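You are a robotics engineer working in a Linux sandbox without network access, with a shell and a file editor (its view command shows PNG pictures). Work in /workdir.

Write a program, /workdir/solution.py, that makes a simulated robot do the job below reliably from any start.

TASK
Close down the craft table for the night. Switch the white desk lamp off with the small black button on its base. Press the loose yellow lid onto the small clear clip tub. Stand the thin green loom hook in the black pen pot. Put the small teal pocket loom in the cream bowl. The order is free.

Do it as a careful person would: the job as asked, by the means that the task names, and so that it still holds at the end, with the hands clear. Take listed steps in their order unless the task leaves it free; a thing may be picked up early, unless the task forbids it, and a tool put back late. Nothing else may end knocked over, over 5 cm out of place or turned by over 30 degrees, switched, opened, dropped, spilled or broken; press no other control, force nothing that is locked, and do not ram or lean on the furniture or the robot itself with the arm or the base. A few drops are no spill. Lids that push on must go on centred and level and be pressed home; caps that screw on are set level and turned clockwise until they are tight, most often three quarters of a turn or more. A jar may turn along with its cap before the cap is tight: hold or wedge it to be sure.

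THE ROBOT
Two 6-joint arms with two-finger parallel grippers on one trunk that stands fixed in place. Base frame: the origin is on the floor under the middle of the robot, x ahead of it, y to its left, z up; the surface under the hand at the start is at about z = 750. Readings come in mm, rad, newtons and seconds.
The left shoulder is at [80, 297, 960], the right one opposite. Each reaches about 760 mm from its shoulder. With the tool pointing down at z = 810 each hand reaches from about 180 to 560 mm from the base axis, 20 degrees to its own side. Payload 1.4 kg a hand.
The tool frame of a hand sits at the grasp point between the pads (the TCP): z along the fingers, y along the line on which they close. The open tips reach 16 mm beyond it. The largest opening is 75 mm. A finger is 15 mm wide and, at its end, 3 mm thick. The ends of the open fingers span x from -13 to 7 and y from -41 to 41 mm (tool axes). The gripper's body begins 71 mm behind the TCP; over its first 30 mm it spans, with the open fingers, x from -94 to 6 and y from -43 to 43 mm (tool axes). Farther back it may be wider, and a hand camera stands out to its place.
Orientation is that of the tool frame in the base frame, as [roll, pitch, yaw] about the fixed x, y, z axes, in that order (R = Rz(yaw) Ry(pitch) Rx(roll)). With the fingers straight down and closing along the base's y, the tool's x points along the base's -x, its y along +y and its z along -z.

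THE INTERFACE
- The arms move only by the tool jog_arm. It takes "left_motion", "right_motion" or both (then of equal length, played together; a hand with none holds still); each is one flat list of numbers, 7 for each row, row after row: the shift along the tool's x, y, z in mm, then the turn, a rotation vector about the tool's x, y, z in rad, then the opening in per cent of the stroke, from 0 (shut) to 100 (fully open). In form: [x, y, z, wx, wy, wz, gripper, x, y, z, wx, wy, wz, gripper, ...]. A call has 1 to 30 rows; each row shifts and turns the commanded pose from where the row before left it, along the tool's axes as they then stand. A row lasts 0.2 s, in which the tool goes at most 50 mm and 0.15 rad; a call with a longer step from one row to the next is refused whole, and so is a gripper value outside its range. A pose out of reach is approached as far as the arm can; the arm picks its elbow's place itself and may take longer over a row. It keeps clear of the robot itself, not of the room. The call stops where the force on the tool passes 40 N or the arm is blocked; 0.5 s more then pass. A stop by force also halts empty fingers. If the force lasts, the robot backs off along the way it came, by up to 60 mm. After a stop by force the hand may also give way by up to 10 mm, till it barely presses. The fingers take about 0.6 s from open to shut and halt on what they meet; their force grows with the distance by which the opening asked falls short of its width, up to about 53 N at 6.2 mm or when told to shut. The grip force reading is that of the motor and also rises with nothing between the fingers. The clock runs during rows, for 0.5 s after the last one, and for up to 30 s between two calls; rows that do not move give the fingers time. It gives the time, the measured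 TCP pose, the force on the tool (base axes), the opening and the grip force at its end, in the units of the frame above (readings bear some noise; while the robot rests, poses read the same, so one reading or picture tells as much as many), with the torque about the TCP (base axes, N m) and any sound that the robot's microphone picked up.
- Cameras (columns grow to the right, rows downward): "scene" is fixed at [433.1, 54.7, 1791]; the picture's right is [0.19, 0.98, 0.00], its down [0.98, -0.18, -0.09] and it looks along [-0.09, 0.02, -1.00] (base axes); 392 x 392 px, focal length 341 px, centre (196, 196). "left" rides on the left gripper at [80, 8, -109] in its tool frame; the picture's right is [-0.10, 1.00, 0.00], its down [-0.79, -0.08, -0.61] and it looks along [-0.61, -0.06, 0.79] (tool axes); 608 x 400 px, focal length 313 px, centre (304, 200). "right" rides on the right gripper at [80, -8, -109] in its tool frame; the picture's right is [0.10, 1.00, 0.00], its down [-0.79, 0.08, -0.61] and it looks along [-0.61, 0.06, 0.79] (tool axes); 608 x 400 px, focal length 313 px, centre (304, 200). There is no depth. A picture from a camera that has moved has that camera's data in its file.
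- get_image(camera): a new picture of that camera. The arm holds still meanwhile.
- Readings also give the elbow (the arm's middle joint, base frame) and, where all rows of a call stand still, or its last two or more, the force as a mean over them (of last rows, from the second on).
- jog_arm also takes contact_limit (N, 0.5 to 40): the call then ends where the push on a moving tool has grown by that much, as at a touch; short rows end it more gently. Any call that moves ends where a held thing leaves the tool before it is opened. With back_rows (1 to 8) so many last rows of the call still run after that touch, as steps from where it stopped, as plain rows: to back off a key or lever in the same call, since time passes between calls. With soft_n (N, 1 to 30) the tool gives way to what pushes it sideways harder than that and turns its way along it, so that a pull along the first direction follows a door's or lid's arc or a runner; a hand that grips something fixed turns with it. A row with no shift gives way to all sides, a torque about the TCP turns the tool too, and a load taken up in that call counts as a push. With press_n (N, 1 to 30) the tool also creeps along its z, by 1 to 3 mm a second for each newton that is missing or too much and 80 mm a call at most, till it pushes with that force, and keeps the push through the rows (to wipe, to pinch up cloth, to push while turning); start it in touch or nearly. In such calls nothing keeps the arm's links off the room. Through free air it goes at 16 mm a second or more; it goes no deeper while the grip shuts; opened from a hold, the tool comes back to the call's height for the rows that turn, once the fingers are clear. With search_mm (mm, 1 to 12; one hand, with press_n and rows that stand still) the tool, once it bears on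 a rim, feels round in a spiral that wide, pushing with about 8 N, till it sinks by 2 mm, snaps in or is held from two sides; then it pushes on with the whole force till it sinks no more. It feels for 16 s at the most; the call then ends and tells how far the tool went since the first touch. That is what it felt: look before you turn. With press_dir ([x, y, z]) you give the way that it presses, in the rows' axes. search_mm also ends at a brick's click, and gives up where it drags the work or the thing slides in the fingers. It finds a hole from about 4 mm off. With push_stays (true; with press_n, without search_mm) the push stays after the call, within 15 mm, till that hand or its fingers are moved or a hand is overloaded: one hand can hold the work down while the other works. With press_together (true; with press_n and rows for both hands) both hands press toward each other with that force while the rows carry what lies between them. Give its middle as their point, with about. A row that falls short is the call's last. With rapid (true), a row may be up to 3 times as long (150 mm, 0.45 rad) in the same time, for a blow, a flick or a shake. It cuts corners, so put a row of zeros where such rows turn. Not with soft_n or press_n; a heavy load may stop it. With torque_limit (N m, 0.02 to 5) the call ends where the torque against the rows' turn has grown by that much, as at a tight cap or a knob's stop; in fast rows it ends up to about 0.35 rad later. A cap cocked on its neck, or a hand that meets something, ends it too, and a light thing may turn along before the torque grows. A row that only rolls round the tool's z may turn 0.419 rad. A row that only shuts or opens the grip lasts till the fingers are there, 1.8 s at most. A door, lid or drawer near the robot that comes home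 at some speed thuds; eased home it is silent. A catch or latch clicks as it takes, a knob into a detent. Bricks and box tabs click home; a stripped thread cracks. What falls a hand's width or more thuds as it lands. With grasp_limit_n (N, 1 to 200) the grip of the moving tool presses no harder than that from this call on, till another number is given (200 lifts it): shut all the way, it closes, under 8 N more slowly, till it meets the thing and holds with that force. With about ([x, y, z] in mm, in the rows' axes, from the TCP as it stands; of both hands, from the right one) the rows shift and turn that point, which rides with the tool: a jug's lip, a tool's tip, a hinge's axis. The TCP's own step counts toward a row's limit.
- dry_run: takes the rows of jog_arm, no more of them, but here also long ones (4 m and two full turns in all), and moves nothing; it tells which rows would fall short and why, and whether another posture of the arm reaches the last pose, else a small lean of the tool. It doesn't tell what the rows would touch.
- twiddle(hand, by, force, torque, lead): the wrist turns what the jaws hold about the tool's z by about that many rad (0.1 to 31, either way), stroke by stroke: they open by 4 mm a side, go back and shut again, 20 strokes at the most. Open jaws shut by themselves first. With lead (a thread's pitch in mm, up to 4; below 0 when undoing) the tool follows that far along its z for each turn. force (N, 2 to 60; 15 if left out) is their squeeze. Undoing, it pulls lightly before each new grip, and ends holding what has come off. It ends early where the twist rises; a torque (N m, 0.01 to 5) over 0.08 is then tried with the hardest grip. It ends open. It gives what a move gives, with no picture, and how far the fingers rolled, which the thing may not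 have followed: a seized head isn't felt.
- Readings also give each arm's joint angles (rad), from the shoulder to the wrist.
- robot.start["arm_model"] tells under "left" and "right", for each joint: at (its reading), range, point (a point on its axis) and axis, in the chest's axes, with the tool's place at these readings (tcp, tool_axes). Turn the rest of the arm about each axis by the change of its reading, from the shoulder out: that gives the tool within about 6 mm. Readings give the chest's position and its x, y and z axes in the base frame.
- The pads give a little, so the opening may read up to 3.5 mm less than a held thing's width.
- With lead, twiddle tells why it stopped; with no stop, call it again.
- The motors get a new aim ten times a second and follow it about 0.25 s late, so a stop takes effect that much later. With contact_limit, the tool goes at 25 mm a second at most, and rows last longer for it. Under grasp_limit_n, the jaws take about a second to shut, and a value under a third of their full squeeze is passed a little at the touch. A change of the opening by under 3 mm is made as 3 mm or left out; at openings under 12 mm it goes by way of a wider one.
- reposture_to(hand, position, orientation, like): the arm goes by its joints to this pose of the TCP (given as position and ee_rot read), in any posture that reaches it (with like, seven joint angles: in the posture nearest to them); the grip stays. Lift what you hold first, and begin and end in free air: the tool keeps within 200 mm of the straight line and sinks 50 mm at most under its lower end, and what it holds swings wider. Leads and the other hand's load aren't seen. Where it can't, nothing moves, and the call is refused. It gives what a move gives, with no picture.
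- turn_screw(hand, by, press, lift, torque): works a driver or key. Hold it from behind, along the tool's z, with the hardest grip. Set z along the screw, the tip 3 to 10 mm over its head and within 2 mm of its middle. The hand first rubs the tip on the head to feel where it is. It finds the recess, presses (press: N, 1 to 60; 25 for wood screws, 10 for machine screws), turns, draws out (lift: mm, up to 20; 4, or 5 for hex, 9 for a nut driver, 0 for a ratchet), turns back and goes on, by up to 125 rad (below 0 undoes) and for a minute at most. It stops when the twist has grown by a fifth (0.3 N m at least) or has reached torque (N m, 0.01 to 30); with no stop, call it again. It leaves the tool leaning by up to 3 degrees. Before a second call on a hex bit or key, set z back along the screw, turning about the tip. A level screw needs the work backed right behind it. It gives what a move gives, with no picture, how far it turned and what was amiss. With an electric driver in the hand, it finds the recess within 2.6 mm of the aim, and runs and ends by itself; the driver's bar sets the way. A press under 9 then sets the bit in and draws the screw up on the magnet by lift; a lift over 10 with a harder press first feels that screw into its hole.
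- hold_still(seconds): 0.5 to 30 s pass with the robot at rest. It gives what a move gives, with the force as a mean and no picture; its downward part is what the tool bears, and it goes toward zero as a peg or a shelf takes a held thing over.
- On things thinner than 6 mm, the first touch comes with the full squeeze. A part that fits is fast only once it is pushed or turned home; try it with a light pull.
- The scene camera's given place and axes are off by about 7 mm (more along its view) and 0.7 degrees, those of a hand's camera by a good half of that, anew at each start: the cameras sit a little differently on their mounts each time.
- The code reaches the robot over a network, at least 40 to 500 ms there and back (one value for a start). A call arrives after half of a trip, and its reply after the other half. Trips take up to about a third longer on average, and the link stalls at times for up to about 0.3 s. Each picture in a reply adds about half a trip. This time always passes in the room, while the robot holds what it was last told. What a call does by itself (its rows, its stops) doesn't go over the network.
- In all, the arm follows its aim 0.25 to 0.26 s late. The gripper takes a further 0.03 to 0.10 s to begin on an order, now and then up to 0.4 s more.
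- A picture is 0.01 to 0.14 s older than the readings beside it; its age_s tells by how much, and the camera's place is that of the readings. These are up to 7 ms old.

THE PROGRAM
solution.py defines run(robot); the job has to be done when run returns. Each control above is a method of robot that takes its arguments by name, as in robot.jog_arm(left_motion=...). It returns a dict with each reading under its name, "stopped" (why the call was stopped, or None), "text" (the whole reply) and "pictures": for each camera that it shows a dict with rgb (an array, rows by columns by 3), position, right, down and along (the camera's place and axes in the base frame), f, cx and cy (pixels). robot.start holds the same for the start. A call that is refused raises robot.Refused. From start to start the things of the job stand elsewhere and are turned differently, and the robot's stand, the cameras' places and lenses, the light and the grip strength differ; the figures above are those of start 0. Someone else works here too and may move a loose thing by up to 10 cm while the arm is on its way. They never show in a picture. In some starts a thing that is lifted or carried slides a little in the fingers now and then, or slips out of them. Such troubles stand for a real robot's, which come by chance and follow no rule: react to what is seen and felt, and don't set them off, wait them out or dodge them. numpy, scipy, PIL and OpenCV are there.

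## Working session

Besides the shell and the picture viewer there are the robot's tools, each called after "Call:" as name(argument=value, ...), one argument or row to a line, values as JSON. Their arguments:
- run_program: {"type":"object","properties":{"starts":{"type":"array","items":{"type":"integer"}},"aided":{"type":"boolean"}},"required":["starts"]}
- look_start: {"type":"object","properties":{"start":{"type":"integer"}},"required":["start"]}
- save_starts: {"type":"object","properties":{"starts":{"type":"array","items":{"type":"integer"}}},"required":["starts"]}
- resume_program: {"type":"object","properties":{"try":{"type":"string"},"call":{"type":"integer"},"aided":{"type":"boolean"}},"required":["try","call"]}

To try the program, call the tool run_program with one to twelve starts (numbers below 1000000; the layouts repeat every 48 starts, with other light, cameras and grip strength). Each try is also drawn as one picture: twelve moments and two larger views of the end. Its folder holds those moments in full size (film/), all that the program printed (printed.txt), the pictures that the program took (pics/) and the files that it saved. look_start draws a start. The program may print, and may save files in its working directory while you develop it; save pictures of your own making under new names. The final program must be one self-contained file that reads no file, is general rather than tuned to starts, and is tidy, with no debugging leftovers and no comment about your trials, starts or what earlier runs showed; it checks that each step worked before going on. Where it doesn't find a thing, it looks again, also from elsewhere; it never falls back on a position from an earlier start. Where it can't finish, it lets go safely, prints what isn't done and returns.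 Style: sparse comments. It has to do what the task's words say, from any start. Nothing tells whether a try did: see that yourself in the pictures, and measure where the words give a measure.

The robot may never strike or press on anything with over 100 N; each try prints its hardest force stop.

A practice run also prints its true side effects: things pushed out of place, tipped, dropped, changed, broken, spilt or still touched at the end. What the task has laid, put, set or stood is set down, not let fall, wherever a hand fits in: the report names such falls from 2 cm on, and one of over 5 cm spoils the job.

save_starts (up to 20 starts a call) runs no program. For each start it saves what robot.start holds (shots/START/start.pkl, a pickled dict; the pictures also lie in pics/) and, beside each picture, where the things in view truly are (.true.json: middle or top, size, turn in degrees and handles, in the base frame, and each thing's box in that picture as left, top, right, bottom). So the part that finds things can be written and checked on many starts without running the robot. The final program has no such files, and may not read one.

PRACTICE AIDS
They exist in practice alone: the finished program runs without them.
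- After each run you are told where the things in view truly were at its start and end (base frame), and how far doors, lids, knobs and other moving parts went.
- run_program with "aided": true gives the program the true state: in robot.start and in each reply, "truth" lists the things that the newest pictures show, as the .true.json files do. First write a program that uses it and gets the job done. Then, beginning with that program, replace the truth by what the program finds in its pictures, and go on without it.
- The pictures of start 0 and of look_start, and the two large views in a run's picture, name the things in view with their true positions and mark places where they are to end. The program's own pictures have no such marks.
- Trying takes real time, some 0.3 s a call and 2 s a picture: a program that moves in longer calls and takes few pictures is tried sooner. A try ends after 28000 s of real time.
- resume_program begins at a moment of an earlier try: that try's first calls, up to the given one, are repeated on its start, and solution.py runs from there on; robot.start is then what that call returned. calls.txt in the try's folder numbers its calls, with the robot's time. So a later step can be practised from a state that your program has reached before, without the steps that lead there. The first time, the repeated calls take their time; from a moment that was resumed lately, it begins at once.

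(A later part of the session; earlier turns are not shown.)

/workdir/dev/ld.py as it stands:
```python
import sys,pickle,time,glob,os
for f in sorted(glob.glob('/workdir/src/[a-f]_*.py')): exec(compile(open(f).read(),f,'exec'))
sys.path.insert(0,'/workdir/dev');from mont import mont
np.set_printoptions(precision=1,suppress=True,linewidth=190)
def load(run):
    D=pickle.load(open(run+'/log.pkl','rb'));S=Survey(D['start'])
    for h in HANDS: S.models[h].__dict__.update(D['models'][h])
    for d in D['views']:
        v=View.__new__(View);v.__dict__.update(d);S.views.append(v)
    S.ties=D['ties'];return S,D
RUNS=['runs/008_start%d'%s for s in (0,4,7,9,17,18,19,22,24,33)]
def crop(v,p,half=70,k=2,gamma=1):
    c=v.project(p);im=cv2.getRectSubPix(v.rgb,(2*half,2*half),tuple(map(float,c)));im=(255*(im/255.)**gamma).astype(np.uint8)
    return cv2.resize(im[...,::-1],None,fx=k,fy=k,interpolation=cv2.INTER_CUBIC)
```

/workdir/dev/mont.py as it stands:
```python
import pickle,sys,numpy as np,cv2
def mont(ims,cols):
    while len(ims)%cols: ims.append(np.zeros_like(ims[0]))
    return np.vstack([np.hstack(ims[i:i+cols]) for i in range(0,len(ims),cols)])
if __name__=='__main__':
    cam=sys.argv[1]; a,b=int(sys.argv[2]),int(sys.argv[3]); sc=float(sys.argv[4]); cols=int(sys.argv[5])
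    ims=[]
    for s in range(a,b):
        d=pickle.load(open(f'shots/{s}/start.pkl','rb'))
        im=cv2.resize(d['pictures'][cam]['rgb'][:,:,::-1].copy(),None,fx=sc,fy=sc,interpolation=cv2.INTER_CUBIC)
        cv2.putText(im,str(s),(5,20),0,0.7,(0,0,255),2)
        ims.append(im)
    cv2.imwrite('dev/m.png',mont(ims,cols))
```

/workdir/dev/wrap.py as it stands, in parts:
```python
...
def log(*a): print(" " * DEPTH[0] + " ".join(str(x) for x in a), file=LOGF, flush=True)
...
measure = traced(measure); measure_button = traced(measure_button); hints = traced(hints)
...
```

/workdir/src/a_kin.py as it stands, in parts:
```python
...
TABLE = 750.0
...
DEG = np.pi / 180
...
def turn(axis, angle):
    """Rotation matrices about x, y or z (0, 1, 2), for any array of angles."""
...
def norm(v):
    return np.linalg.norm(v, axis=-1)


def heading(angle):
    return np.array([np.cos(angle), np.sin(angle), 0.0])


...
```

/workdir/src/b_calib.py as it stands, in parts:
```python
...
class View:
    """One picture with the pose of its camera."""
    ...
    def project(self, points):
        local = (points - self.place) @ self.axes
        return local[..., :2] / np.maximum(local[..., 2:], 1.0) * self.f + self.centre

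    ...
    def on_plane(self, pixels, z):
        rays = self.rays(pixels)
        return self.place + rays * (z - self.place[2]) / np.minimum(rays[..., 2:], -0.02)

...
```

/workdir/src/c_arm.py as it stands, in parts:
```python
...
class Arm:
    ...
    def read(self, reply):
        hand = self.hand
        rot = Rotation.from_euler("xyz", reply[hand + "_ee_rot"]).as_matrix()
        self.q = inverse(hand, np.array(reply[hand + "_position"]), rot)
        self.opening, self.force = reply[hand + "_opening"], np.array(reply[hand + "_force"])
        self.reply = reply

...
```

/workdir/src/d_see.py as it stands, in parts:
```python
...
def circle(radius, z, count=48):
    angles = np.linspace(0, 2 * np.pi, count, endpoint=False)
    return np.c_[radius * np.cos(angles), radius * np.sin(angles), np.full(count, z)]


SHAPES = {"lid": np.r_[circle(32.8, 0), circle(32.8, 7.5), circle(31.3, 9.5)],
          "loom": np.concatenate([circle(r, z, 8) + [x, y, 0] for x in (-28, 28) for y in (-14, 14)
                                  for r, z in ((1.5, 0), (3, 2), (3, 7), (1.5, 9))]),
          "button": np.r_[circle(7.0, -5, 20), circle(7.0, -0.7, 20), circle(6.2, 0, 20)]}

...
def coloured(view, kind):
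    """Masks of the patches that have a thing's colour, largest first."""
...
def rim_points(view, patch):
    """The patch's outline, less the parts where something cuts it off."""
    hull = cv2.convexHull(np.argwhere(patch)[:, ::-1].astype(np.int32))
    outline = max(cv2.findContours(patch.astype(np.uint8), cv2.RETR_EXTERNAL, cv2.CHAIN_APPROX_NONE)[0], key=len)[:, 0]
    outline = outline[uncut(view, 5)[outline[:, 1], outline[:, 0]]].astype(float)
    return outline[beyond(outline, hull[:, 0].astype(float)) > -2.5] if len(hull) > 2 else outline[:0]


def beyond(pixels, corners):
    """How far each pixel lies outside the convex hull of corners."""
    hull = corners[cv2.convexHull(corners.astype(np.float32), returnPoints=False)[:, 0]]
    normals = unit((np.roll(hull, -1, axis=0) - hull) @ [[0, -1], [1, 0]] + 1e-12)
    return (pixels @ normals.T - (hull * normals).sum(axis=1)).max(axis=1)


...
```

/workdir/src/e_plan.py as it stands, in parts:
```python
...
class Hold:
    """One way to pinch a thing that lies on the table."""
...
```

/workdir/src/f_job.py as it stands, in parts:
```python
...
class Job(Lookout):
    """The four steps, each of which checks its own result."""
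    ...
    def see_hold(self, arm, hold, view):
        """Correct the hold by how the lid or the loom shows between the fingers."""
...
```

View /workdir/runs/009_start0/film.png

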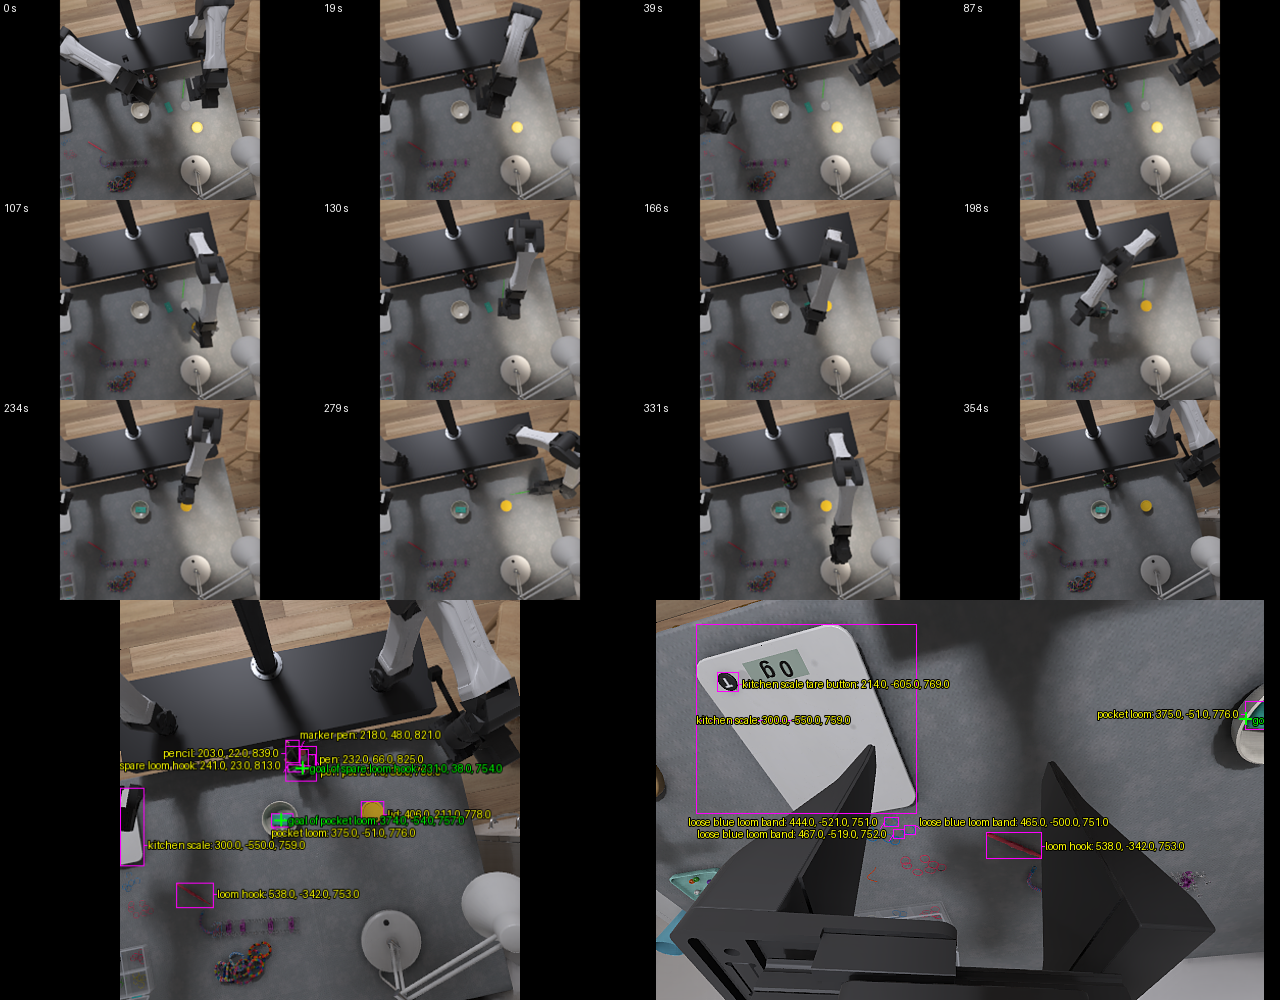

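```bash
cd /workdir; sed -n '/^close_tub/,$p' runs/009_start0/log.txt | grep -v "^ *\(find\|inspect\|look\|rise\|free_spots\)(" | cut -c1-170 | head -230
```

```text
close_tub() #31
    mv#32 r t87 [ 251.7 -362.7  985.4] F [ 4.9 -2.7  3.7] o75.0 g0
    mv#33 l t89 [345.8 267.7 917.1] F [-6.1  1.1 -0.4] o75.0 g0
    mv#34 l t91 [430.6 211.9 846.1] F [-6.5  1.9 -0.1] o75.0 g0
    pic 16 left ties 6 slack [-0.3  0.1 -0.2 -0.7 -0.2 -0.7]
    => [view] 27.8s
   measure([view], tub, [404.65 215.75]) #35
    => [405.25 215.04   0.  ] 0.1s
   note(tub, [405.25 215.04   0.  ]) #35
   => True 27.8s
 fetch(lid) #35
     mv#36 l t95 [540.1 246.9 846.6] F [-14.4   2.9  -0.7] o75.0 g0
     pic 17 left ties 6 slack [ 0.4 -0.  -0.  -0.1  0.2 -0.1]
     => [view] 3.9s
    measure([view], lid, [539.57 255.61]) #37
     => [540.37 255.38   0.33] 0.0s
    note(lid, [540.37 255.38   0.33]) #37
    => True 3.9s
   => arr(24, 3) 1.0s
  fetch(lid, arr(24, 3)) #37
   => [left, Hold(lid [-2.2  0.  17.6] tilt 20), R(z=[0. 0. 1.]), None] 0.1s
  pick(left, Hold(lid [-2.2  0.  17.6] tilt 20), R(z=[0. 0. 1.])) #37
   mv#38 l t101 [522.3 243.7 830.4] F [ 6.1 -0.8 -1.2] o75.0 g0
   pic 18 left ties 5 slack [ 0.3  0.3  0.8 -0.1 -1.7  0.2]
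   measure([view], lid, [540.37 255.38   0.33], [540.37 255.38   0.33]) #39
    => [540.89 256.29   0.36] 0.0s
   note(lid, [540.89 256.29   0.36]) #39
   mv#40 l t104 [538.4 253.3 784.8] F [-5.1  0.1  1.5] o75.0 g0
   settle(left, [539.04 255.05 782.62], R(z=[ 0.28  0.19 -0.94]), 1.20) #40
    mv#41 l t105 [540.4 256.3 783.5] F [-1.5  0.2  1.1] o75.0 g0
    mv#42 l t106 [539.5 256.7 781.9] F [ 3.9 -0.1  0.7] o75.0 g0
    mv#43 l t107 [538.4 257.1 781.8] F [-0.7  1.  -0.7] o75.0 g0
    mv#44 l t108 [538.  254.8 781.7] F [-2.   0.9  0.3] o75.0 g0
   mv#45 l t110 [539.4 254.6 772. ] F [-3.1  1.   1.7] o75.0 g0
   lower(left, [539.04 255.05 767.62], R(z=[ 0.28  0.19 -0.94])) #45
    mv#46 l t111 [539.9 254.7 771.1] F [-1.3  1.4  1.6] o75.0 g0
    mv#47 l t112 [538.6 254.7 767.9] F [-0.7 -0.1  0.8] o75.0 g0
    => 0.28 1.9s
   set_grip(left, 0) #47
    mv#48 l t113 [538.7 254.4 767.4] F [ 0.8 -1.   2. ] o64.7 g21
    mv#49 l t115 [538.4 254.4 806. ] F [-0.8  0.2 -2.5] o64.7 g22
  => [left, Hold(lid [-2.2  0.  17.6] tilt 20)] 25.3s
 bring(left, Hold(lid [-2.2  0.  17.6] tilt 20)) #49
  mv#50 l t118 [435.8 207.3 841.6] F [ 3.9 -1.1 -0.5] o64.7 g21
  pic 19 left ties 6 slack [-0.3 -0.1  0.1  1.  -0.9 -0.4]
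  see_hold(left, Hold(lid [-2.2  0.  17.6] tilt 20), view) #51
   => [ 4.3  -0.36 -3.18  0.01 -0.    0.  ] 0.0s
  measure([view], tub, [405.25 215.04   0.  ]) #51
   => [405.95 215.58   0.  ] 0.1s
  note(tub, [405.95 215.58   0.  ]) #51
  => [[399.87 217.76 792.33], R(z=[ 0.32 -0.1  -0.94])] 6.5s
 mv#52 l t121 [401.1 216.3 815.6] F [ 0.8 -0.7 -1. ] o64.7 g22
 mv#53 l t123 [398.5 218.2 803.1] F [-0.9 -0.3  0.5] o64.7 g22
 settle(left, [399.87 217.76 804.33], R(z=[ 0.32 -0.1  -0.94]), 0.50) #53
  mv#54 l t124 [399.2 218.6 803.6] F [-2.3  0.  -0.1] o64.7 g22
  mv#55 l t125 [400.8 216.6 805.1] F [-3.6  0.3 -0.7] o64.7 g21
  mv#56 l t126 [400.1 218.2 804.4] F [-0.4 -0.3  1.4] o64.7 g21
  mv#57 l t127 [400.1 217.8 804.4] F [ 2.2  0.  -0.1] o64.7 g22
 pic 20 left ties 6 slack [-0.7 -0.7  0.8  0.3  0.6 -0.2]
 lower(left, [399.87 217.76 790.33], R(z=[ 0.32 -0.1  -0.94])) #58
  mv#59 l t130 [400.6 218.4 803.1] F [-2.   1.7  0.7] o64.7 g22
  mv#60 l t131 [399.8 218.4 801.4] F [-0.4  0.6  1.2] o64.7 g21
  mv#61 l t132 [399.3 218.2 799.2] F [-0.4  0.7  1.7] o64.7 g22
  mv#62 l t133 [399.8 217.8 797. ] F [0.2 0.7 2.1] o64.7 g22
  mv#63 l t134 [400.7 217.6 796.3] F [ 0.5 -1.1  3.8] o64.7 g21
  mv#64 l t135 [401.2 217.3 796.1] F [-0.2  0.2  5.1] o64.7 g21
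  mv#65 l t136 [401.7 216.9 796.1] F [-2.1  0.5  5.5] o64.7 g22
  => 5.73 16.2s
 press(left, [ 0.98 -0.36 21.78], [4, 8, 12, 16, 20], fn) #65
  mv#66 l t137 [401.9 217.1 795. ] F [-4.3 -0.5  7.8] o64.7 g21
  mv#67 l t138 [401.9 217.4 794.3] F [ 0.4 -1.5 11.4] o64.7 g22
  mv#68 l t139 [401.  217.9 792.1] F [ 0.6 -0.6 13.5] o64.7 g21
  mv#69 l t140 [399.8 217.3 790.8] F [ 0.6 -0.3 17.3] o64.7 g21
  mv#70 l t141 [398.3 218.  786.2] F [ 2.4 -1.3 18.4] o64.7 g22 >> None ['heard: snap']
  mv#71 l t142 [403.7 217.3 790.7] F [-0.7 -2.   1.1] o64.5 g21
  => False 11.1s
 let_go(left, Hold(lid [-6.4  0.5 20.8] tilt 20)) #71
  set_grip(left, 75.00) #71
   mv#72 l t143 [399.3 218.2 789.9] F [ 2.5 -1.2  0.5] o74.6 g0
   mv#73 l t145 [394.7 217.9 838.5] F [ 0.   0.2 -2.8] o74.6 g0
 pic 21 left ties 6 slack [ 0.5 -0.   0.2  0.9  0.3  1. ]
stow_loom() #74
    mv#75 l t149 [251.  359.6 985.7] F [ 0.5 -1.3 -2.4] o74.6 g0
    mv#76 r t152 [359.8 -69.  927.5] F [-7.7 -6.6 -2.5] o75.0 g0
    pic 22 right ties 6 slack [ 0.2  0.2 -0.1 -0.1 -0.4 -0.4]
    => [view] 5.6s
   measure([view], bowl, [376.9  -50.01]) #77
    => [378.11 -50.18   0.  ] 0.1s
   note(bowl, [378.11 -50.18   0.  ]) #77
   => True 5.7s
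 fetch(loom) #77
     mv#78 r t156 [ 249.5 -359.8  986.8] F [ 4.6 -0.9  2.4] o75.0 g0
     mv#79 l t159 [418.2 117.  845.2] F [-4.6  2.4  0. ] o74.6 g0
     pic 23 left ties 6 slack [-0.1  0.2 -0.9 -0.5  0.5  0. ]
     => [view] 7.7s
    measure([view], loom, [393.61 114.96]) #80
     => [394.71 115.34   0.21] 0.0s
    note(loom, [394.71 115.34   0.21]) #80
    => True 7.7s
   => arr(24, 3) 0.9s
  fetch(loom, arr(24, 3)) #80
   => [left, Hold(loom [ 0.  0. 16.] tilt 0), R(z=[0. 0. 1.]), None] 3.1s
  pick(left, Hold(loom [ 0.  0. 16.] tilt 0), R(z=[0. 0. 1.])) #80
   mv#81 l t166 [392.4 116.2 833.2] F [ 4.  -1.8 -0.8] o55.7 g0
   pic 24 left ties 6 slack [ 0.2 -0.5  1.   0.3  0.4  0. ]
   measure([view], loom, [394.71 115.34   0.21], [394.71 115.34   0.21]) #82
    => [394.74 115.29   0.21] 0.0s
   note(loom, [394.74 115.29   0.21]) #82
   mv#83 l t170 [395.7 114.2 782.3] F [-0.2  0.9  2.4] o55.7 g0
   settle(left, [394.74 115.29 781.  ], R(z=[ 0.  0. -1.]), 1.20) #83
    mv#84 l t171 [393.9 115.9 777.9] F [ 1.1 -1.5  0. ] o55.7 g0
    mv#85 l t172 [393.5 115.6 780.5] F [-0.9 -0.9 -2.8] o55.7 g0
    mv#86 l t173 [395.7 115.7 781.3] F [-0.3  0.9 -0.4] o55.7 g0
   mv#87 l t174 [395.4 114.8 771.6] F [-0.6 -0.7  2.6] o55.7 g0
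   lower(left, [394.74 115.29 766.  ], R(z=[ 0.  0. -1.])) #87
    mv#88 l t175 [394.  115.4 768.2] F [-6.4  1.8  1.3] o55.7 g0
    mv#89 l t176 [395.3 114.3 766.9] F [-2.7  1.   0.3] o55.7 g0
    mv#90 l t178 [395.7 115.3 765.9] F [ 1.7 -1.2  0.2] o55.4 g0
    => -0.15 2.7s
   set_grip(left, 0) #90
    mv#91 l t180 [394.8 115.9 765.9] F [ 1.3 -0.1 -0.1] o33.2 g26
    mv#92 l t181 [393.4 116.9 804.9] F [-2.4  1.  -2.1] o33.2 g25
  => [left, Hold(loom [ 0.  0. 16.] tilt 0)] 32.0s
 bring(left, Hold(loom [ 0.  0. 16.] tilt 0)) #92
  mv#93 l t188 [377.  -50.3 878.1] F [-5.1  6.9 -2.3] o33.2 g25
  pic 25 left ties 4 slack [ 0.4  0.2 -0.2 -0.2 -0.2 -0.3]
  see_hold(left, Hold(loom [ 0.  0. 16.] tilt 0), view) #94
   => [ 3.41 -0.75 -6.18 -0.01  0.02 -0.  ] 0.0s
  measure([view], bowl, [378.11 -50.18   0.  ]) #94
   => [377.74 -50.17   0.  ] 0.1s
  note(bowl, [377.74 -50.17   0.  ]) #94
  => [[379.12 -46.64 782.13], R(z=[ 0.01 -0.02 -1.  ])] 9.1s
 mv#95 l t190 [377.5 -46.7 820.6] F [ 4.7 -6.6 -0.7] o33.2 g25
 mv#96 l t192 [381.  -47.5 797. ] F [ 0.9 -0.5  1.8] o33.2 g25
 lower(left, [379.12 -46.64 779.13], R(z=[ 0.01 -0.02 -1.  ])) #96
  mv#97 l t193 [379.2 -44.7 793.3] F [-7.   9.6  0.5] o33.2 g25
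  mv#98 l t194 [380.1 -46.6 790. ] F [ 0.9 -1.6  1.2] o33.2 g25
  mv#99 l t195 [379.3 -45.9 789. ] F [-1.5  2.2  0.6] o33.2 g25
  mv#100 l t196 [378.8 -46.4 786.3] F [-2.3  5.   1.7] o33.2 g25
  mv#101 l t198 [379.7 -48.2 786.2] F [0.2 0.2 0.2] o33.2 g25
  mv#102 l t199 [379.4 -46.9 782.7] F [ 2.1 -3.2  0. ] o33.2 g25
  mv#103 l t200 [379.4 -47.2 782.5] F [ 2.7 -2.2  2. ] o33.2 g25
  mv#104 l t201 [378.7 -47.5 782.4] F [-1.5  2.   1.1] o33.2 g25
  => 3.24 11.0s
 let_go(left, Hold(loom [-3.8  0.4 22.1] tilt 1)) #104
  set_grip(left, 46) #104
   mv#105 l t202 [378.5 -47.7 781.6] F [-1.9  3.3  0.6] o46.2 g0
   mv#106 l t204 [377.8 -47.9 829.7] F [ 1.9 -2.  -1.6] o46.2 g0
  mv#107 l t205 [360.4 -20.9 916.7] F [ 6.5 -8.2  1.2] o46.2 g0
  pic 26 left ties 5 slack [ 0.1  0.9 -0.   0.1  0.4 -0.2]
  => [view] 3.5s
stand_hook() #108
    mv#109 l t209 [220.2  56.2 981.6] F [ 0.1  0.5 -1.4] o46.2 g0
    pic 27 left ties 6 slack [ 0.3 -0.4  0.2  0.1 -0.   0.6]
    => [view] 4.8s
    mv#111 l t215 [217.1  30.4 978. ] F [-0.3  1.1  0. ] o46.2 g0
    pic 28 left ties 1 slack [-0.2 -0.2 -0.5 -0.6  0.4 -0. ]
    => [view] 6.7s
   measure([view, view], pot, [221.35  49.66]) #112
    => [234.08  40.34 221.63  50.23 271.53  62.02 196.62  18.65] 0.0s
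   note(pot, [234.08  40.34 221.63  50.23 271.53  62.02 196.62  18.65]) #112
   => True 11.6s
 fetch(hook) #112
     mv#113 l t222 [300.8 223.7 931.5] F [ 0.1 -1.   1.3] o46.2 g0
     pic 29 left ties 6 slack [-0.4  0.7 -1.2 -0.5 -1.1  0.2]
     => [view] 8.6s
    measure([view], hook, [295.13 224.51]) #114
     => [358.7  206.52   2.85] 0.0s
    note(hook, [358.7  206.52   2.85]) #114
    => True 8.6s
   => arr(24, 3) 0.9s
  fetch(hook, arr(24, 3)) #114
   => [left, Hold(hook [32.2 -0.  17.6] tilt 20), R(z=[0. 0. 1.]), [[345. 379. 750.], R(z=[0. 0. 1.])]] 1.3s
  pick(left, Hold(hook [32.2 -0.  17.6] tilt 20), R(z=[0. 0. 1.])) #114
   mv#115 l t227 [311.3 222.4 833.1] F [ 3.3 -1.5  0.1] o26.4 g0
   pic 30 left ties 6 slack [ 0.1 -0.4  0.7 -0.2  0.3  0.3]
   measure([view], hook, [358.7  206.52   2.85], [358.7  206.52   2.85]) #116
    => [359.9  206.35   2.86] 0.0s
   note(hook, [359.9  206.35   2.86]) #116
   mv#117 l t231 [326.6 216.3 780.6] F [-0.2  0.   0.1] o26.4 g0
   settle(left, [328.99 215.45 782.62], R(z=[ 0.33 -0.1  -0.94]), 1.20) #117
    mv#118 l t232 [331.7 213.5 783.6] F [ 1.2 -0.8 -2.8] o26.4 g0
    mv#119 l t233 [327.7 216.3 781.7] F [-1.   0.7  0.1] o26.4 g0
    mv#120 l t234 [328.2 216.  781.3] F [-2.6  2.2  0.7] o26.4 g0
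   mv#121 l t236 [328.8 214.7 771.1] F [ 0.3 -0.7  2.2] o26.4 g0
   lower(left, [328.99 215.45 767.62], R(z=[ 0.33 -0.1  -0.94])) #121
    mv#122 l t237 [328.2 215.5 769.8] F [-0.4  0.2  1.5] o26.4 g0
    mv#123 l t238 [329.  215.2 767.6] F [-0.6 -0.2  2. ] o26.4 g0
    => -0.02 1.9s
   set_grip(left, 0) #123
    mv#124 l t239 [329.8 214.9 767.7] F [-0.1 -0.5  1.7] o4.6 g54
    mv#125 l t241 [329.8 214.9 809.9] F [-0.7  0.3 -3.4] o4.6 g53
  set_down(left, Hold(hook [32.2 -0.  17.6] tilt 20), [345. 379. 750.], R(z=[0. 0. 1.])) #125
   mv#126 l t243 [314.8 255.7 819.7] F [ 0.2  0.5 -1.1] o4.6 g52
   mv#127 l t248 [344.5 345.7 808.5] F [-3.  -0.4 -0.4] o4.6 g53
   mv#128 l t249 [344.9 346.9 775.9] F [-2.2 -0.2  1. ] o4.6 g53
   lower(left, [345.   346.78 767.62], R(z=[ 0.    0.34 -0.94])) #128
    mv#129 l t250 [346.  347.3 774.7] F [-3.  -1.2  1.6] o4.6 g53
    mv#130 l t251 [345.9 347.8 773. ] F [-0.5 -0.3  2.7] o4.6 g53
    mv#131 l t252 [343.5 347.  770.8] F [-1.7  0.8  1.9] o4.6 g53
    mv#132 l t254 [344.2 346.9 768.2] F [0.2 0.6 1.5] o4.6 g53
    mv#133 l t255 [346.6 347.4 768.1] F [-2.8  0.5  1.1] o4.6 g53
    => 0.49 6.4s
   let_go(left, Hold(hook [32.2 -0.  17.6] tilt 20)) #133
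    set_grip(left, 18.50) #133
     mv#134 l t256 [347.1 347.3 767.7] F [-1.2  0.3  0.1] o18.7 g0
     mv#135 l t257 [346.6 347.2 822.3] F [ 0.6  0.5 -2.8] o18.7 g0
   note(hook, [345.   379.    -1.57]) #135
     mv#136 l t260 [359.  348.7 926.9] F [-3.5 -2.2 -0.9] o18.7 g0
     pic 31 left ties 6 slack [ 0.2  0.1  0.2 -0.8  0.  -0.5]
     => [view] 4.1s
    measure([view], hook, [345. 315.]) #137
     mv#138 l t265 [289.1 313.9 924.4] F [ 1.2 -0.7  1.1] o18.7 g0
     pic 32 left ties 6 slack [-0.3 -0.1  0.2  0.2 -0.6  0.5]
     => [view] 6.6s
    measure([view, view], hook, [345. 315.]) #139
     => [345.62 375.38  -1.57] 0.1s
    note(hook, [345.62 375.38  -1.57]) #139
    => True 10.7s
   => arr(24, 3) 0.9s
  fetch(hook, arr(24, 3)) #139
   => [left, Hold(hook [ 4.3  0.  17.6] tilt 33), R(z=[0. 0. 1.]), None] 1.3s
  pick(left, Hold(hook [ 4.3  0.  17.6] tilt 33), R(z=[0. 0. 1.])) #139
   mv#140 l t273 [346.3 400.1 823.7] F [-0.7  0.   0.7] o25.7 g0
   pic 33 left ties 6 slack [ 0.5  0.1  0.7 -0.4 -0.   0.2]
   measure([view], hook, [345.62 375.38  -1.57], [345.62 375.38  -1.57]) #141
    => [345.85 375.37  -1.57] 0.0s
   note(hook, [345.85 375.37  -1.57]) #141
   mv#142 l t276 [344.4 372.2 782. ] F [-0.4  0.3  1.8] o25.7 g0
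   settle(left, [345.85 371.12 782.55], R(z=[ 0.   -0.54 -0.84]), 1.20) #142
```

```bash
cd /workdir; export OPENBLAS_NUM_THREADS=1; sed -n '/settle(left, \[345.85/,$p' runs/009_start0/log.txt | grep -v "^ *\(find\|inspect\|look\|rise\|free_spots\|note\|=> \[view\)" | cut -c1-150 | tail -n +9
cat >> dev/ld.py <<'EOF'
def pics(run):
    D=pickle.load(open(run+'/log.pkl','rb'));V=[]
    for d in D['views']:
        v=View.__new__(View);v.__dict__.update(d);V.append(v)
    return V,D
def sheet(V,idx,sc=.6,cols=4,gamma=.75,out='dev/m.png'):
    ims=[]
    for i in idx:
        im=cv2.resize((255*(V[i].rgb/255.)**gamma).astype(np.uint8)[...,::-1].copy(),None,fx=sc,fy=sc,interpolation=cv2.INTER_AREA);cv2.putText(im,str(i),(3,16),0,.6,(0,0,255),2);ims.append(im)
    cv2.imwrite(out,mont(ims,cols))
EOF
cat > dev/sh.py <<'EOF'
exec(open('dev/ld.py').read())
V,D=pics(glob.glob('runs/'+sys.argv[1])[0]);sheet(V,[int(a) for a in sys.argv[4:]],float(sys.argv[2]),int(sys.argv[3]))
EOF
python dev/sh.py 009_start0 .8 3 19 20 21 25 26 34 35 36 37 38 39 40
```

```text
   set_grip(left, 0) #147
    mv#148 l t282 [347.3 371.9 767.3] F [-1.1 -1.5  0.9] o4.8 g53
    mv#149 l t284 [346.9 372.6 808.8] F [-0.5  0.  -2.3] o4.8 g53
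  => [left, Hold(hook [ 4.3  0.  17.6] tilt 33)] 81.1s
 mv#150 l t292 [ 264.4  138.1 1002.6] F [ 2.8 -1.1  1.5] o4.8 g52
 mv#151 l t294 [ 237.1   38.4 1068.6] F [ 1.   2.  -2.5] o4.8 g53
 mv#152 r t298 [  87.6 -162.9 1030.1] F [ 0.9 -1.7  3. ] o75.0 g0
 pic 34 right ties 0 slack [0. 0. 0. 0. 0. 0.]
 mv#154 r t302 [ 247.8 -364.8  984.2] F [-3.1  2.4 -4.6] o75.0 g0
 mv#155 l t303 [ 236.5   36.4 1038.8] F [ 2.  -2.   3.4] o4.8 g53
 settle(left, [ 237.     38.12 1036.82], R(z=[ 0.59 -0.49 -0.64]), 1.50) #155
  mv#156 l t304 [ 235.8   37.4 1035.6] F [-0.2 -3.2  3. ] o4.8 g53
 mv#157 l t308 [236.7  39.8 901.9] F [-1.1 -0.5  1.9] o4.8 g53
 lower(left, [237.    38.12 891.82], R(z=[ 0.59 -0.49 -0.64])) #157
  mv#158 l t309 [237.3  38.3 898.8] F [-1.2 -2.8  1.8] o4.8 g53
  mv#159 l t310 [237.9  37.5 897.2] F [-1.1 -0.4  2.4] o4.8 g53
  mv#160 l t311 [236.6  37.9 895.7] F [-0.1  0.9  1.4] o4.8 g53
  mv#161 l t312 [237.9  38.7 894.5] F [-0.3 -0.6 -0.8] o4.8 g53
  mv#162 l t314 [236.1  38.5 891.1] F [ 1.2 -1.2  1.5] o4.8 g53
  => -0.72 9.0s
 pic 35 left ties 6 slack [ 0.7 -0.3  0.3 -0.5 -0.6  0.1]
 let_go(left, Hold(hook [ 4.3  0.  17.6] tilt 33)) #163
  set_grip(left, 18) #163
   mv#164 l t316 [235.4  37.7 891.1] F [0.2 0.5 1.1] o17.8 g0
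   mv#165 l t318 [234.4  36.9 948.4] F [-0.3 -0.5 -3.5] o17.8 g0
  mv#166 l t320 [231.7  44.5 978.6] F [-4.5  4.7 -3.7] o17.8 g0
  pic 36 left ties 6 slack [-0.1 -1.   0.2  0.3 -0.   0. ]
switch_off() #167
    mv#168 l t326 [647.4 237.4 873.7] F [-3.7  0.6  1.9] o17.8 g0
    pic 37 left ties 6 slack [ 0.2  0.1 -1.1 -0.5 -1.1  0.6]
   measure([view], lamp, [772.44 196.76]) #169
    => [719.89 193.83   0.08] 0.1s
   => True 7.5s
 poke([719.89 193.83 775.  ], [lamp]) #169
  => [left, [712.78 194.97 790.84], R(z=[ 0.76 -0.12 -0.64]), [ 7.5  0.  15.7]] 0.0s
 mv#170 l t331 [672.1 202.4 838.2] F [-11.4   1.9   1.2] o0.0 g41
 pic 38 left ties 4 slack [ 0.9  0.  -0.9 -0.5 -0.3  0.1]
 measure_button(view, [719.89 193.83   0.08]) #172
  => [718.67 192.3    0.08] 0.0s
 mv#173 l t335 [712.3 192.6 800.6] F [-8.7  1.4  1.3] o0.0 g41
 settle(left, [711.56 193.45 798.84], R(z=[ 0.76 -0.12 -0.64]), 1.00) #173
  mv#174 l t336 [712.3 194.5 798.8] F [-6.6  1.5  1.1] o0.0 g40
  mv#175 l t337 [711.5 193.4 799.3] F [ 1.2  0.  -0.8] o0.0 g41
 pic 39 left ties 2 slack [ 0.4  0.   1.  -1.5 -0.5 -0.2]
 lower(left, [711.56 193.45 789.84], R(z=[ 0.76 -0.12 -0.64])) #176
  mv#177 l t339 [713.  195.3 798.1] F [0.3 1.1 2.7] o0.0 g41
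  mv#178 l t340 [708.9 195.1 793. ] F [-3.1  0.9  1.7] o0.0 g41
  mv#179 l t342 [713.2 194.1 791. ] F [-7.9  0.3  0.9] o0.0 g41
  mv#180 l t343 [711.5 192.5 788.9] F [ 4.5 -0.6 -0.7] o0.0 g41
  => -0.97 6.0s
 press(left, [ 7.5  0.  15.7], [2, 4, 6, 9, 12], fn) #180
  mv#181 l t344 [709.8 192.7 786.4] F [-7.   1.1  1.5] o0.0 g41 >> None ['heard: click']
  mv#182 l t345 [711.6 191.1 789.7] F [ 1.1  0.4 -1.1] o0.0 g41
  => True 3.2s
 mv#183 l t346 [708.6 193.2 793.5] F [-3.6  0.3 -2.8] o0.0 g41
 mv#184 l t348 [671.7 198.6 842.8] F [ 9.3 -1.8 -1.4] o0.0 g40
 pic 40 left ties 5 slack [ 0.5  1.1 -0.5 -1.6  0.8 -0.1]
mv#187 l t352 [485.7 232.  871.3] F [ 0.  -0.8 -1.6] o0.0 g40
mv#188 l t354 [251.2 362.8 985. ] F [4.5 0.3 2. ] o0.0 g40
```

View /workdir/dev/m.png

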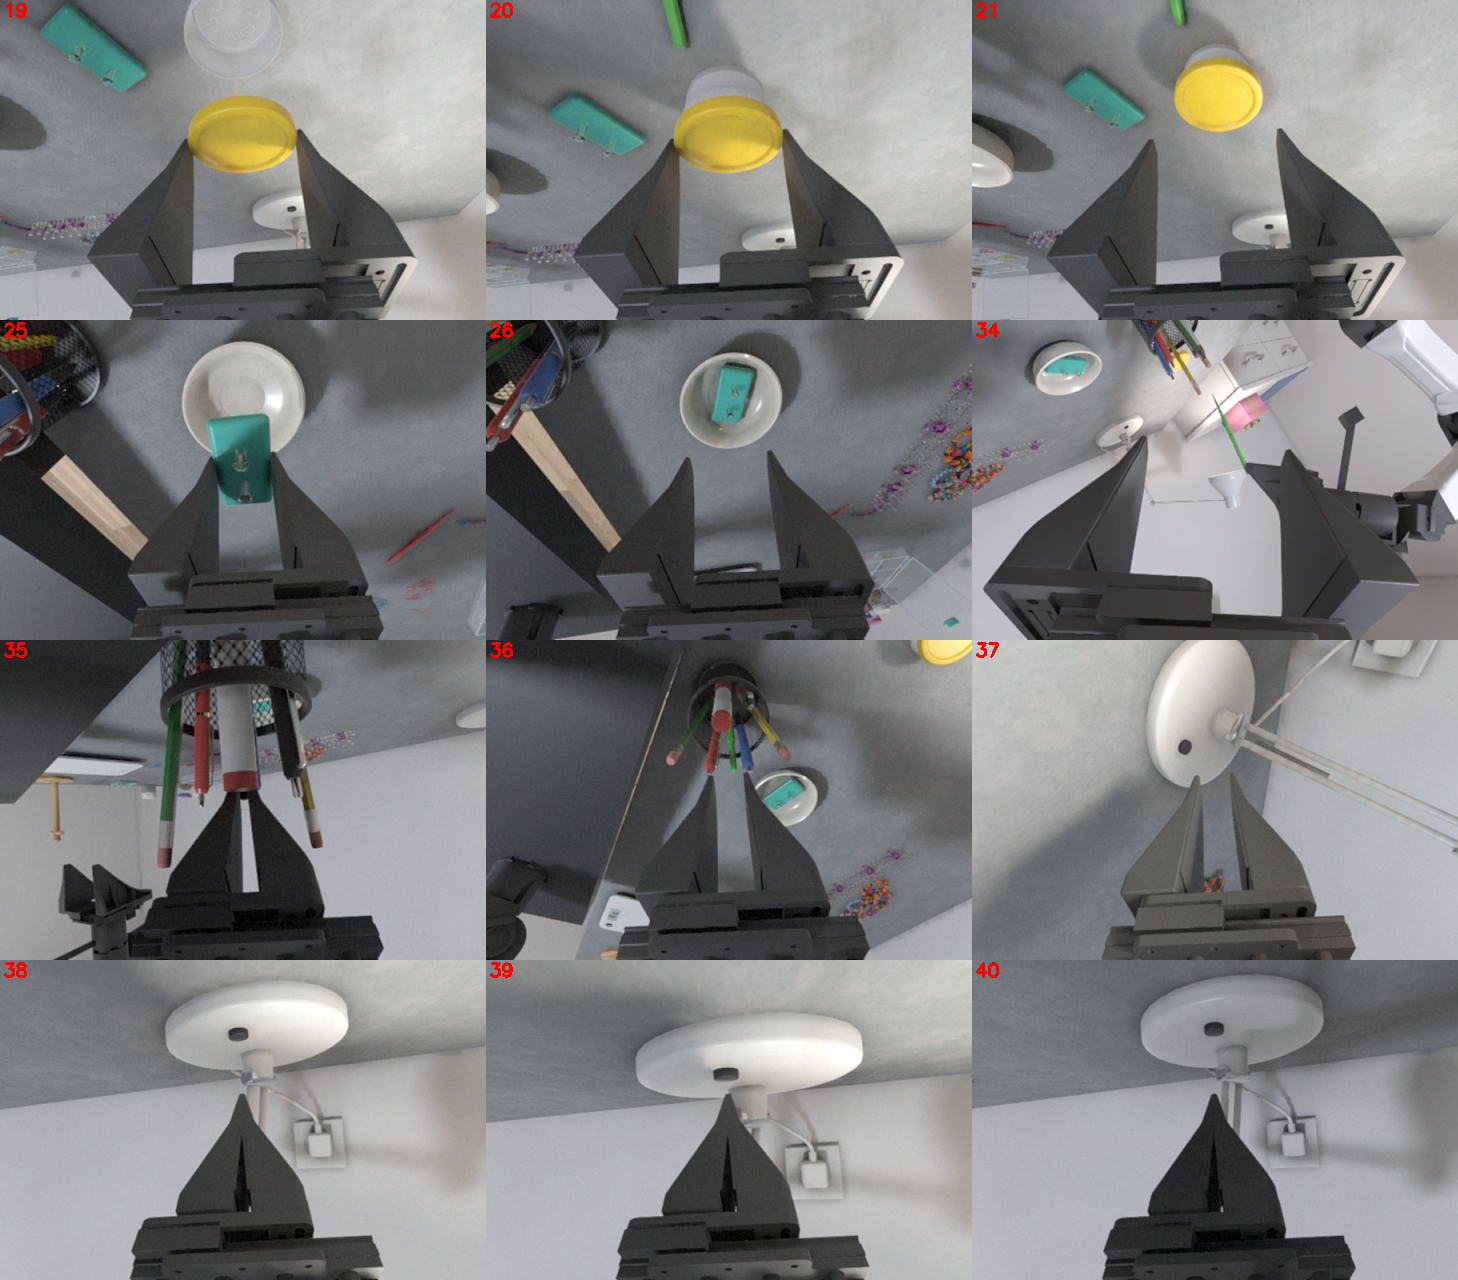

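```bash
cd /workdir; export OPENBLAS_NUM_THREADS=1; cat > dev/v4.py <<'EOF'
exec(open('dev/ld.py').read())
V,D=pics('runs/009_start0');ims=[]
def over(v,pts,kind):
    c=v.project(pts).mean(axis=0);k=4;h=85
    im=cv2.resize(cv2.getRectSubPix(v.rgb,(2*h,2*h),tuple(map(float,c)))[...,::-1],None,fx=k,fy=k,interpolation=cv2.INTER_CUBIC)
    f=lambda px:((px-c+h)*k-0.5)
    cv2.polylines(im,[cv2.convexHull((f(v.project(pts))*16).astype(np.int32))],True,(255,0,0),1,cv2.LINE_AA,4)
    for patch in list(coloured(v,kind))[:1]:
        for p in f(rim_points(v,patch)): cv2.circle(im,(int(p[0]),int(p[1])),1,(0,0,255),-1)
    return im
for i,h in (19,Hold('lid',0,0,20,66,75)),(25,Hold('loom',0,0,0,34,56)):
    v=V[i];tp,tr=v.tool;rot=tr@h.rot.T;p=tp-rot@h.p
    ims.append(over(v,p+SHAPES[h.kind]@rot.T,h.kind))
cv2.imwrite('dev/m.png',mont(ims,2))
EOF
python dev/v4.py; python - <<'EOF'
import json,glob
seen={}
for s in range(36):
    for c in 'scene','left','right':
        for t in json.load(open(f'/workdir/shots/{s}/pics/000_{c}.true.json'))['things']:
            if any(w in t['name'] for w in('chest','gift','box','drawer','chair','scale','peg loom','desk lamp')) and t['name']!='desk lamp switch': seen.setdefault(t['name'],{})[s]=(t.get('centre'),t.get('size'),t.get('foot_top_z'))
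for n,d in seen.items(): print(n,list(d.items())[:2])
EOF
```

```text
band drawer [(2, ([392.0, 30.0, 651.0], None, None)), (7, ([404.0, -150.0, 651.0], None, None))]
peg loom [(7, ([444.0, -561.0, 761.0], [247.0, 43.0, 23.0], [750.0, 773.0])), (18, ([338.0, -667.0, 761.0], [247.0, 43.0, 23.0], [750.0, 773.0]))]
desk lamp [(10, ([714.0, 219.0, 978.0], [170.0, 374.0, 456.0], [750.0, 1206.0])), (11, ([714.0, 219.0, 978.0], [170.0, 374.0, 456.0], [750.0, 1206.0]))]
kitchen scale [(24, ([300.0, -550.0, 759.0], [170.0, 220.0, 18.0], [750.0, 768.0])), (30, ([300.0, -600.0, 759.0], [170.0, 220.0, 18.0], [750.0, 768.0]))]
box lid [(31, ([360.0, 757.0, 957.0], [139.0, 139.0, 52.0], [931.0, 983.0]))]
gift box [(31, ([360.0, 757.0, 908.0], [131.0, 131.0, 97.0], [860.0, 957.0]))]
top right chest drawer [(31, ([333.0, 809.0, 735.0], None, None))]
```

View /workdir/dev/m.png

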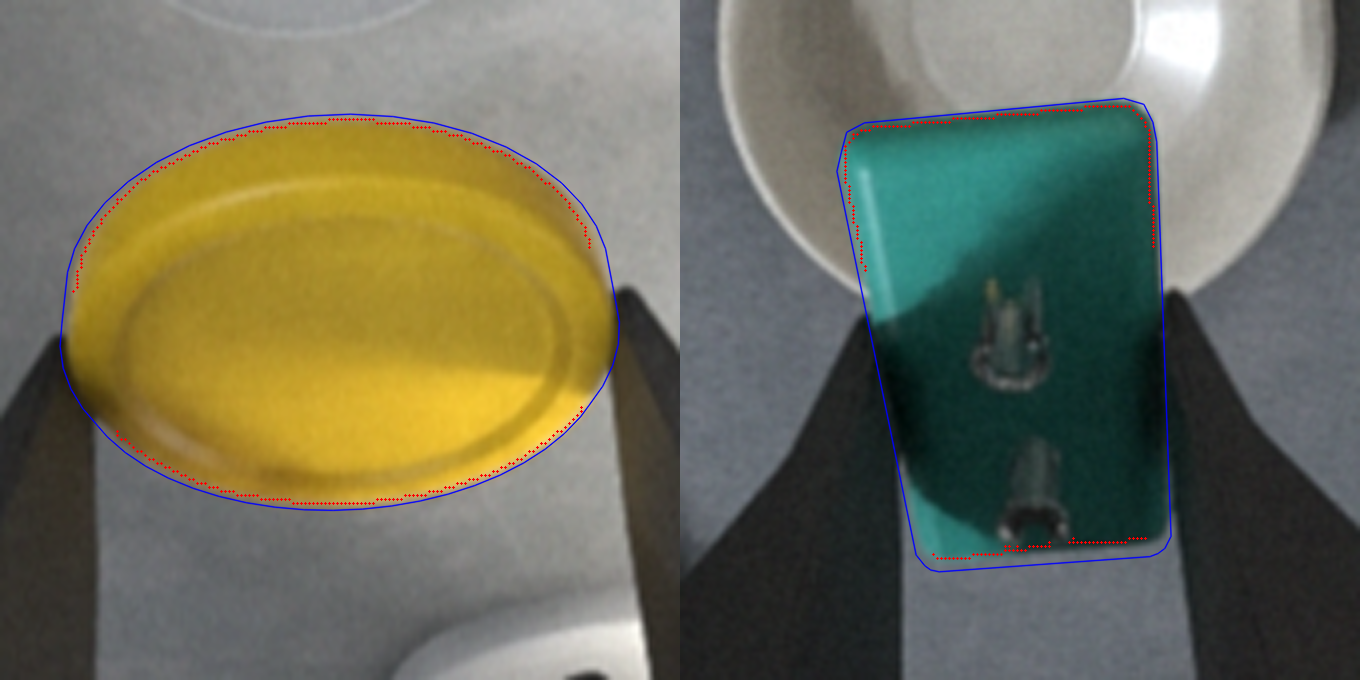

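```bash
cd /workdir; export OPENBLAS_NUM_THREADS=1; cat > dev/v5.py <<'EOF'
exec(open('dev/ld.py').read())
L=[load(r) for r in RUNS]
def lid(a): return np.r_[circle(a[0],a[3]),circle(a[1],a[4]),circle(a[2],a[5])]
def loom(a): return np.concatenate([circle(r,z,12)+[x,y,0] for x in(-a[0],a[0]) for y in(-a[1],a[1]) for r,z in((a[2],a[3]),(a[2],a[4]),(a[2]-1.2,a[5]))])
for kind,fn,a0,sg in ('lid',lid,[32,32.8,31.3,.3,7.5,9.5],[1,1,1,.3,1,.4]),('loom',loom,[28,14,3,1,7,9],[1,1,1,1,1,1]):
    data=[];P=[]
    for S,D in L:
        W=[v for v in S.views if v.tag==kind];p=measure(W,kind,None)
        if p is None: continue
        for v in S.views:
            for patch in list(coloured(v,kind))[:1]:
                pts=rim_points(v,patch)
                if len(pts)>90 and norm(v.on_plane(pts.mean(axis=0),755)[:2]-p[:2])<20: data.append((len(P),v,pts[::2]))
        P.append(p)
    a0=np.array(a0,float);P=np.array(P)
    def res(x):
        a=x[:6];Q=P+x[7:].reshape(-1,3)*[1,1,.02*(kind=='loom')];sh=fn(a)
        return np.concatenate([beyond(pts,v.project(sh@turn(2,Q[i,2]).T+[*Q[i,:2],TABLE]))-x[6] for i,v,pts in data]+[3*(a-a0)/sg,x[7:]*.1])
    f=least_squares(res,np.r_[a0,-.5,np.zeros(P.size)],loss='soft_l1',f_scale=.5,max_nfev=15)
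    print(kind,len(data),f.x[:7].round(2).tolist(),np.percentile(np.abs(f.fun),[50,80,95]).round(2).tolist())
EOF
python dev/v5.py; python - <<'EOF'
import cv2,sys
sys.path.insert(0,'/workdir/dev')
from mont import mont
cv2.imwrite('/workdir/dev/m.png',mont([cv2.imread(f'/workdir/shots/{s}/pics/000_scene.png') for s in (31,4,17,24,7,18)],3))
EOF
```

```text
lid 114 [31.81, 32.81, 32.06, 0.41, 7.38, 8.83, -0.17] [0.34, 0.69, 1.19]
loom 117 [26.42, 12.48, 4.4, 2.49, 5.87, 7.37, -0.31] [0.29, 0.54, 0.85]
```

View /workdir/dev/m.png

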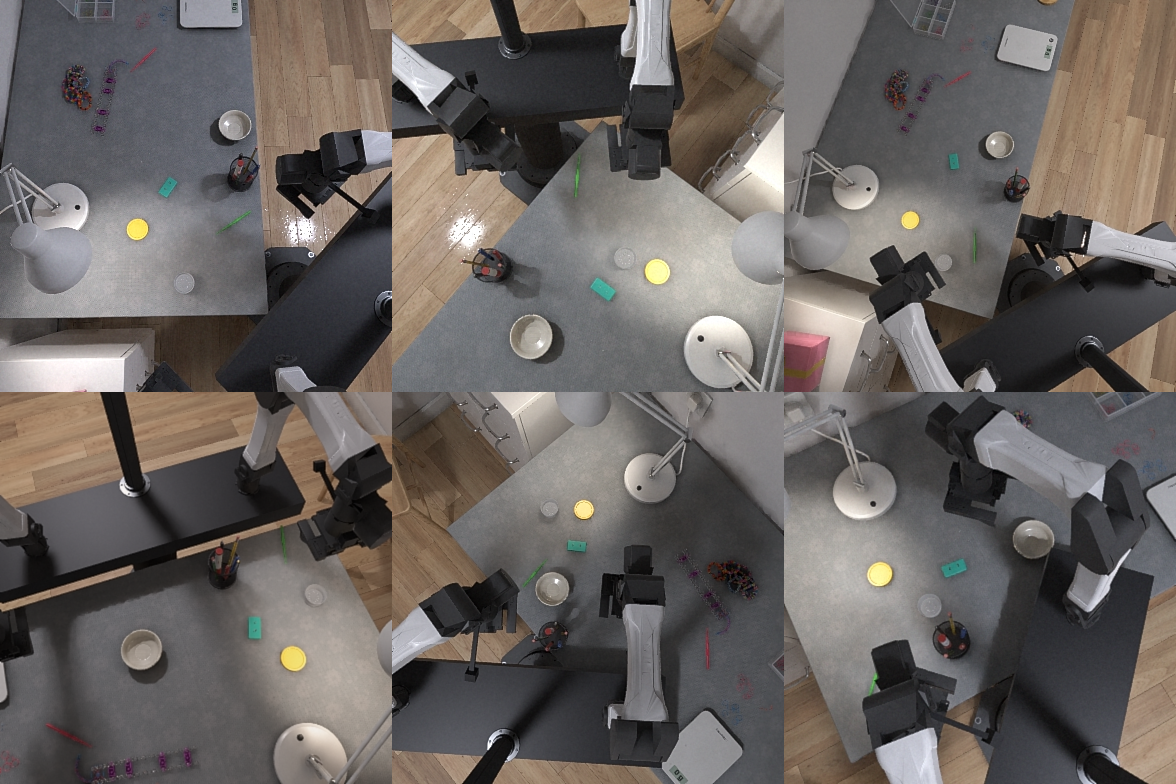

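```bash
cd /workdir; export OPENBLAS_NUM_THREADS=1; cat > dev/v6.py <<'EOF'
exec(open('dev/ld.py').read())
for s,b,hd,pts in (31,(768,392),48,[((150,346),860),((10,343),860),((150,318),750),((265,315),750)]),(17,(768,391),48,[((89,318),860),((5,283),860),((215,316),750)]):
    v=View(pickle.load(open(f'shots/{s}/start.pkl','rb'))['pictures']['scene']);c=np.r_[b,0]+53.5*heading(hd*DEG)
    print([((v.on_plane(np.array(p,float),z)-c)@turn(2,hd*DEG)) for p,z in pts])
EOF
python dev/v6.py
python - <<'EOF'
s=open('/workdir/src/d_see.py').read()
a=s.index('SHAPES = {'); b=s.index('          "button"')
s=s[:a]+'''SHAPES = {"lid": np.r_[circle(31.7, 0.4), circle(32.7, 7.4), circle(32.0, 8.8)],
          "loom": np.concatenate([circle(r, z, 12) + [x, y, 0] for x in (-26.4, 26.4) for y in (-12.5, 12.5)
                                  for r, z in ((4.2, 2.5), (4.2, 5.9), (3.0, 7.4))]),
'''+s[b:]
open('/workdir/src/d_see.py','w').write(s)
EOF
cat > dev/v7.py <<'EOF'
exec(open('dev/ld.py').read())
V,D=pics('runs/009_start0')
class A: pass
for i,h in (19,Hold('lid',0,0,20,66,75)),(20,Hold('lid',0,0,20,66,75)),(25,Hold('loom',0,0,0,34,56)):
    a=A();a.pose=lambda:V[i].tool
    print(Job.see_hold(None,a,h,V[i]).round(3).tolist())
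EOF
python dev/v7.py
```

```text
[array([-264.9,  400.8,  860. ]), array([ 87.2, 372.5, 860. ]), array([-252.6,  341.9,  750. ]), array([-582.2,  353.6,  750. ])]
[array([-233.8,  396.6,  860. ]), array([ 53.4, 357.8, 860. ]), array([-621.5,  325.6,  750. ])]
[1.001, 0.119, -1.487, 0.008, -0.009, -0.0]
[1.135, 0.215, -1.245, 0.008, -0.004, -0.002]
[0.434, -0.246, -1.541, -0.015, 0.008, -0.002]
```

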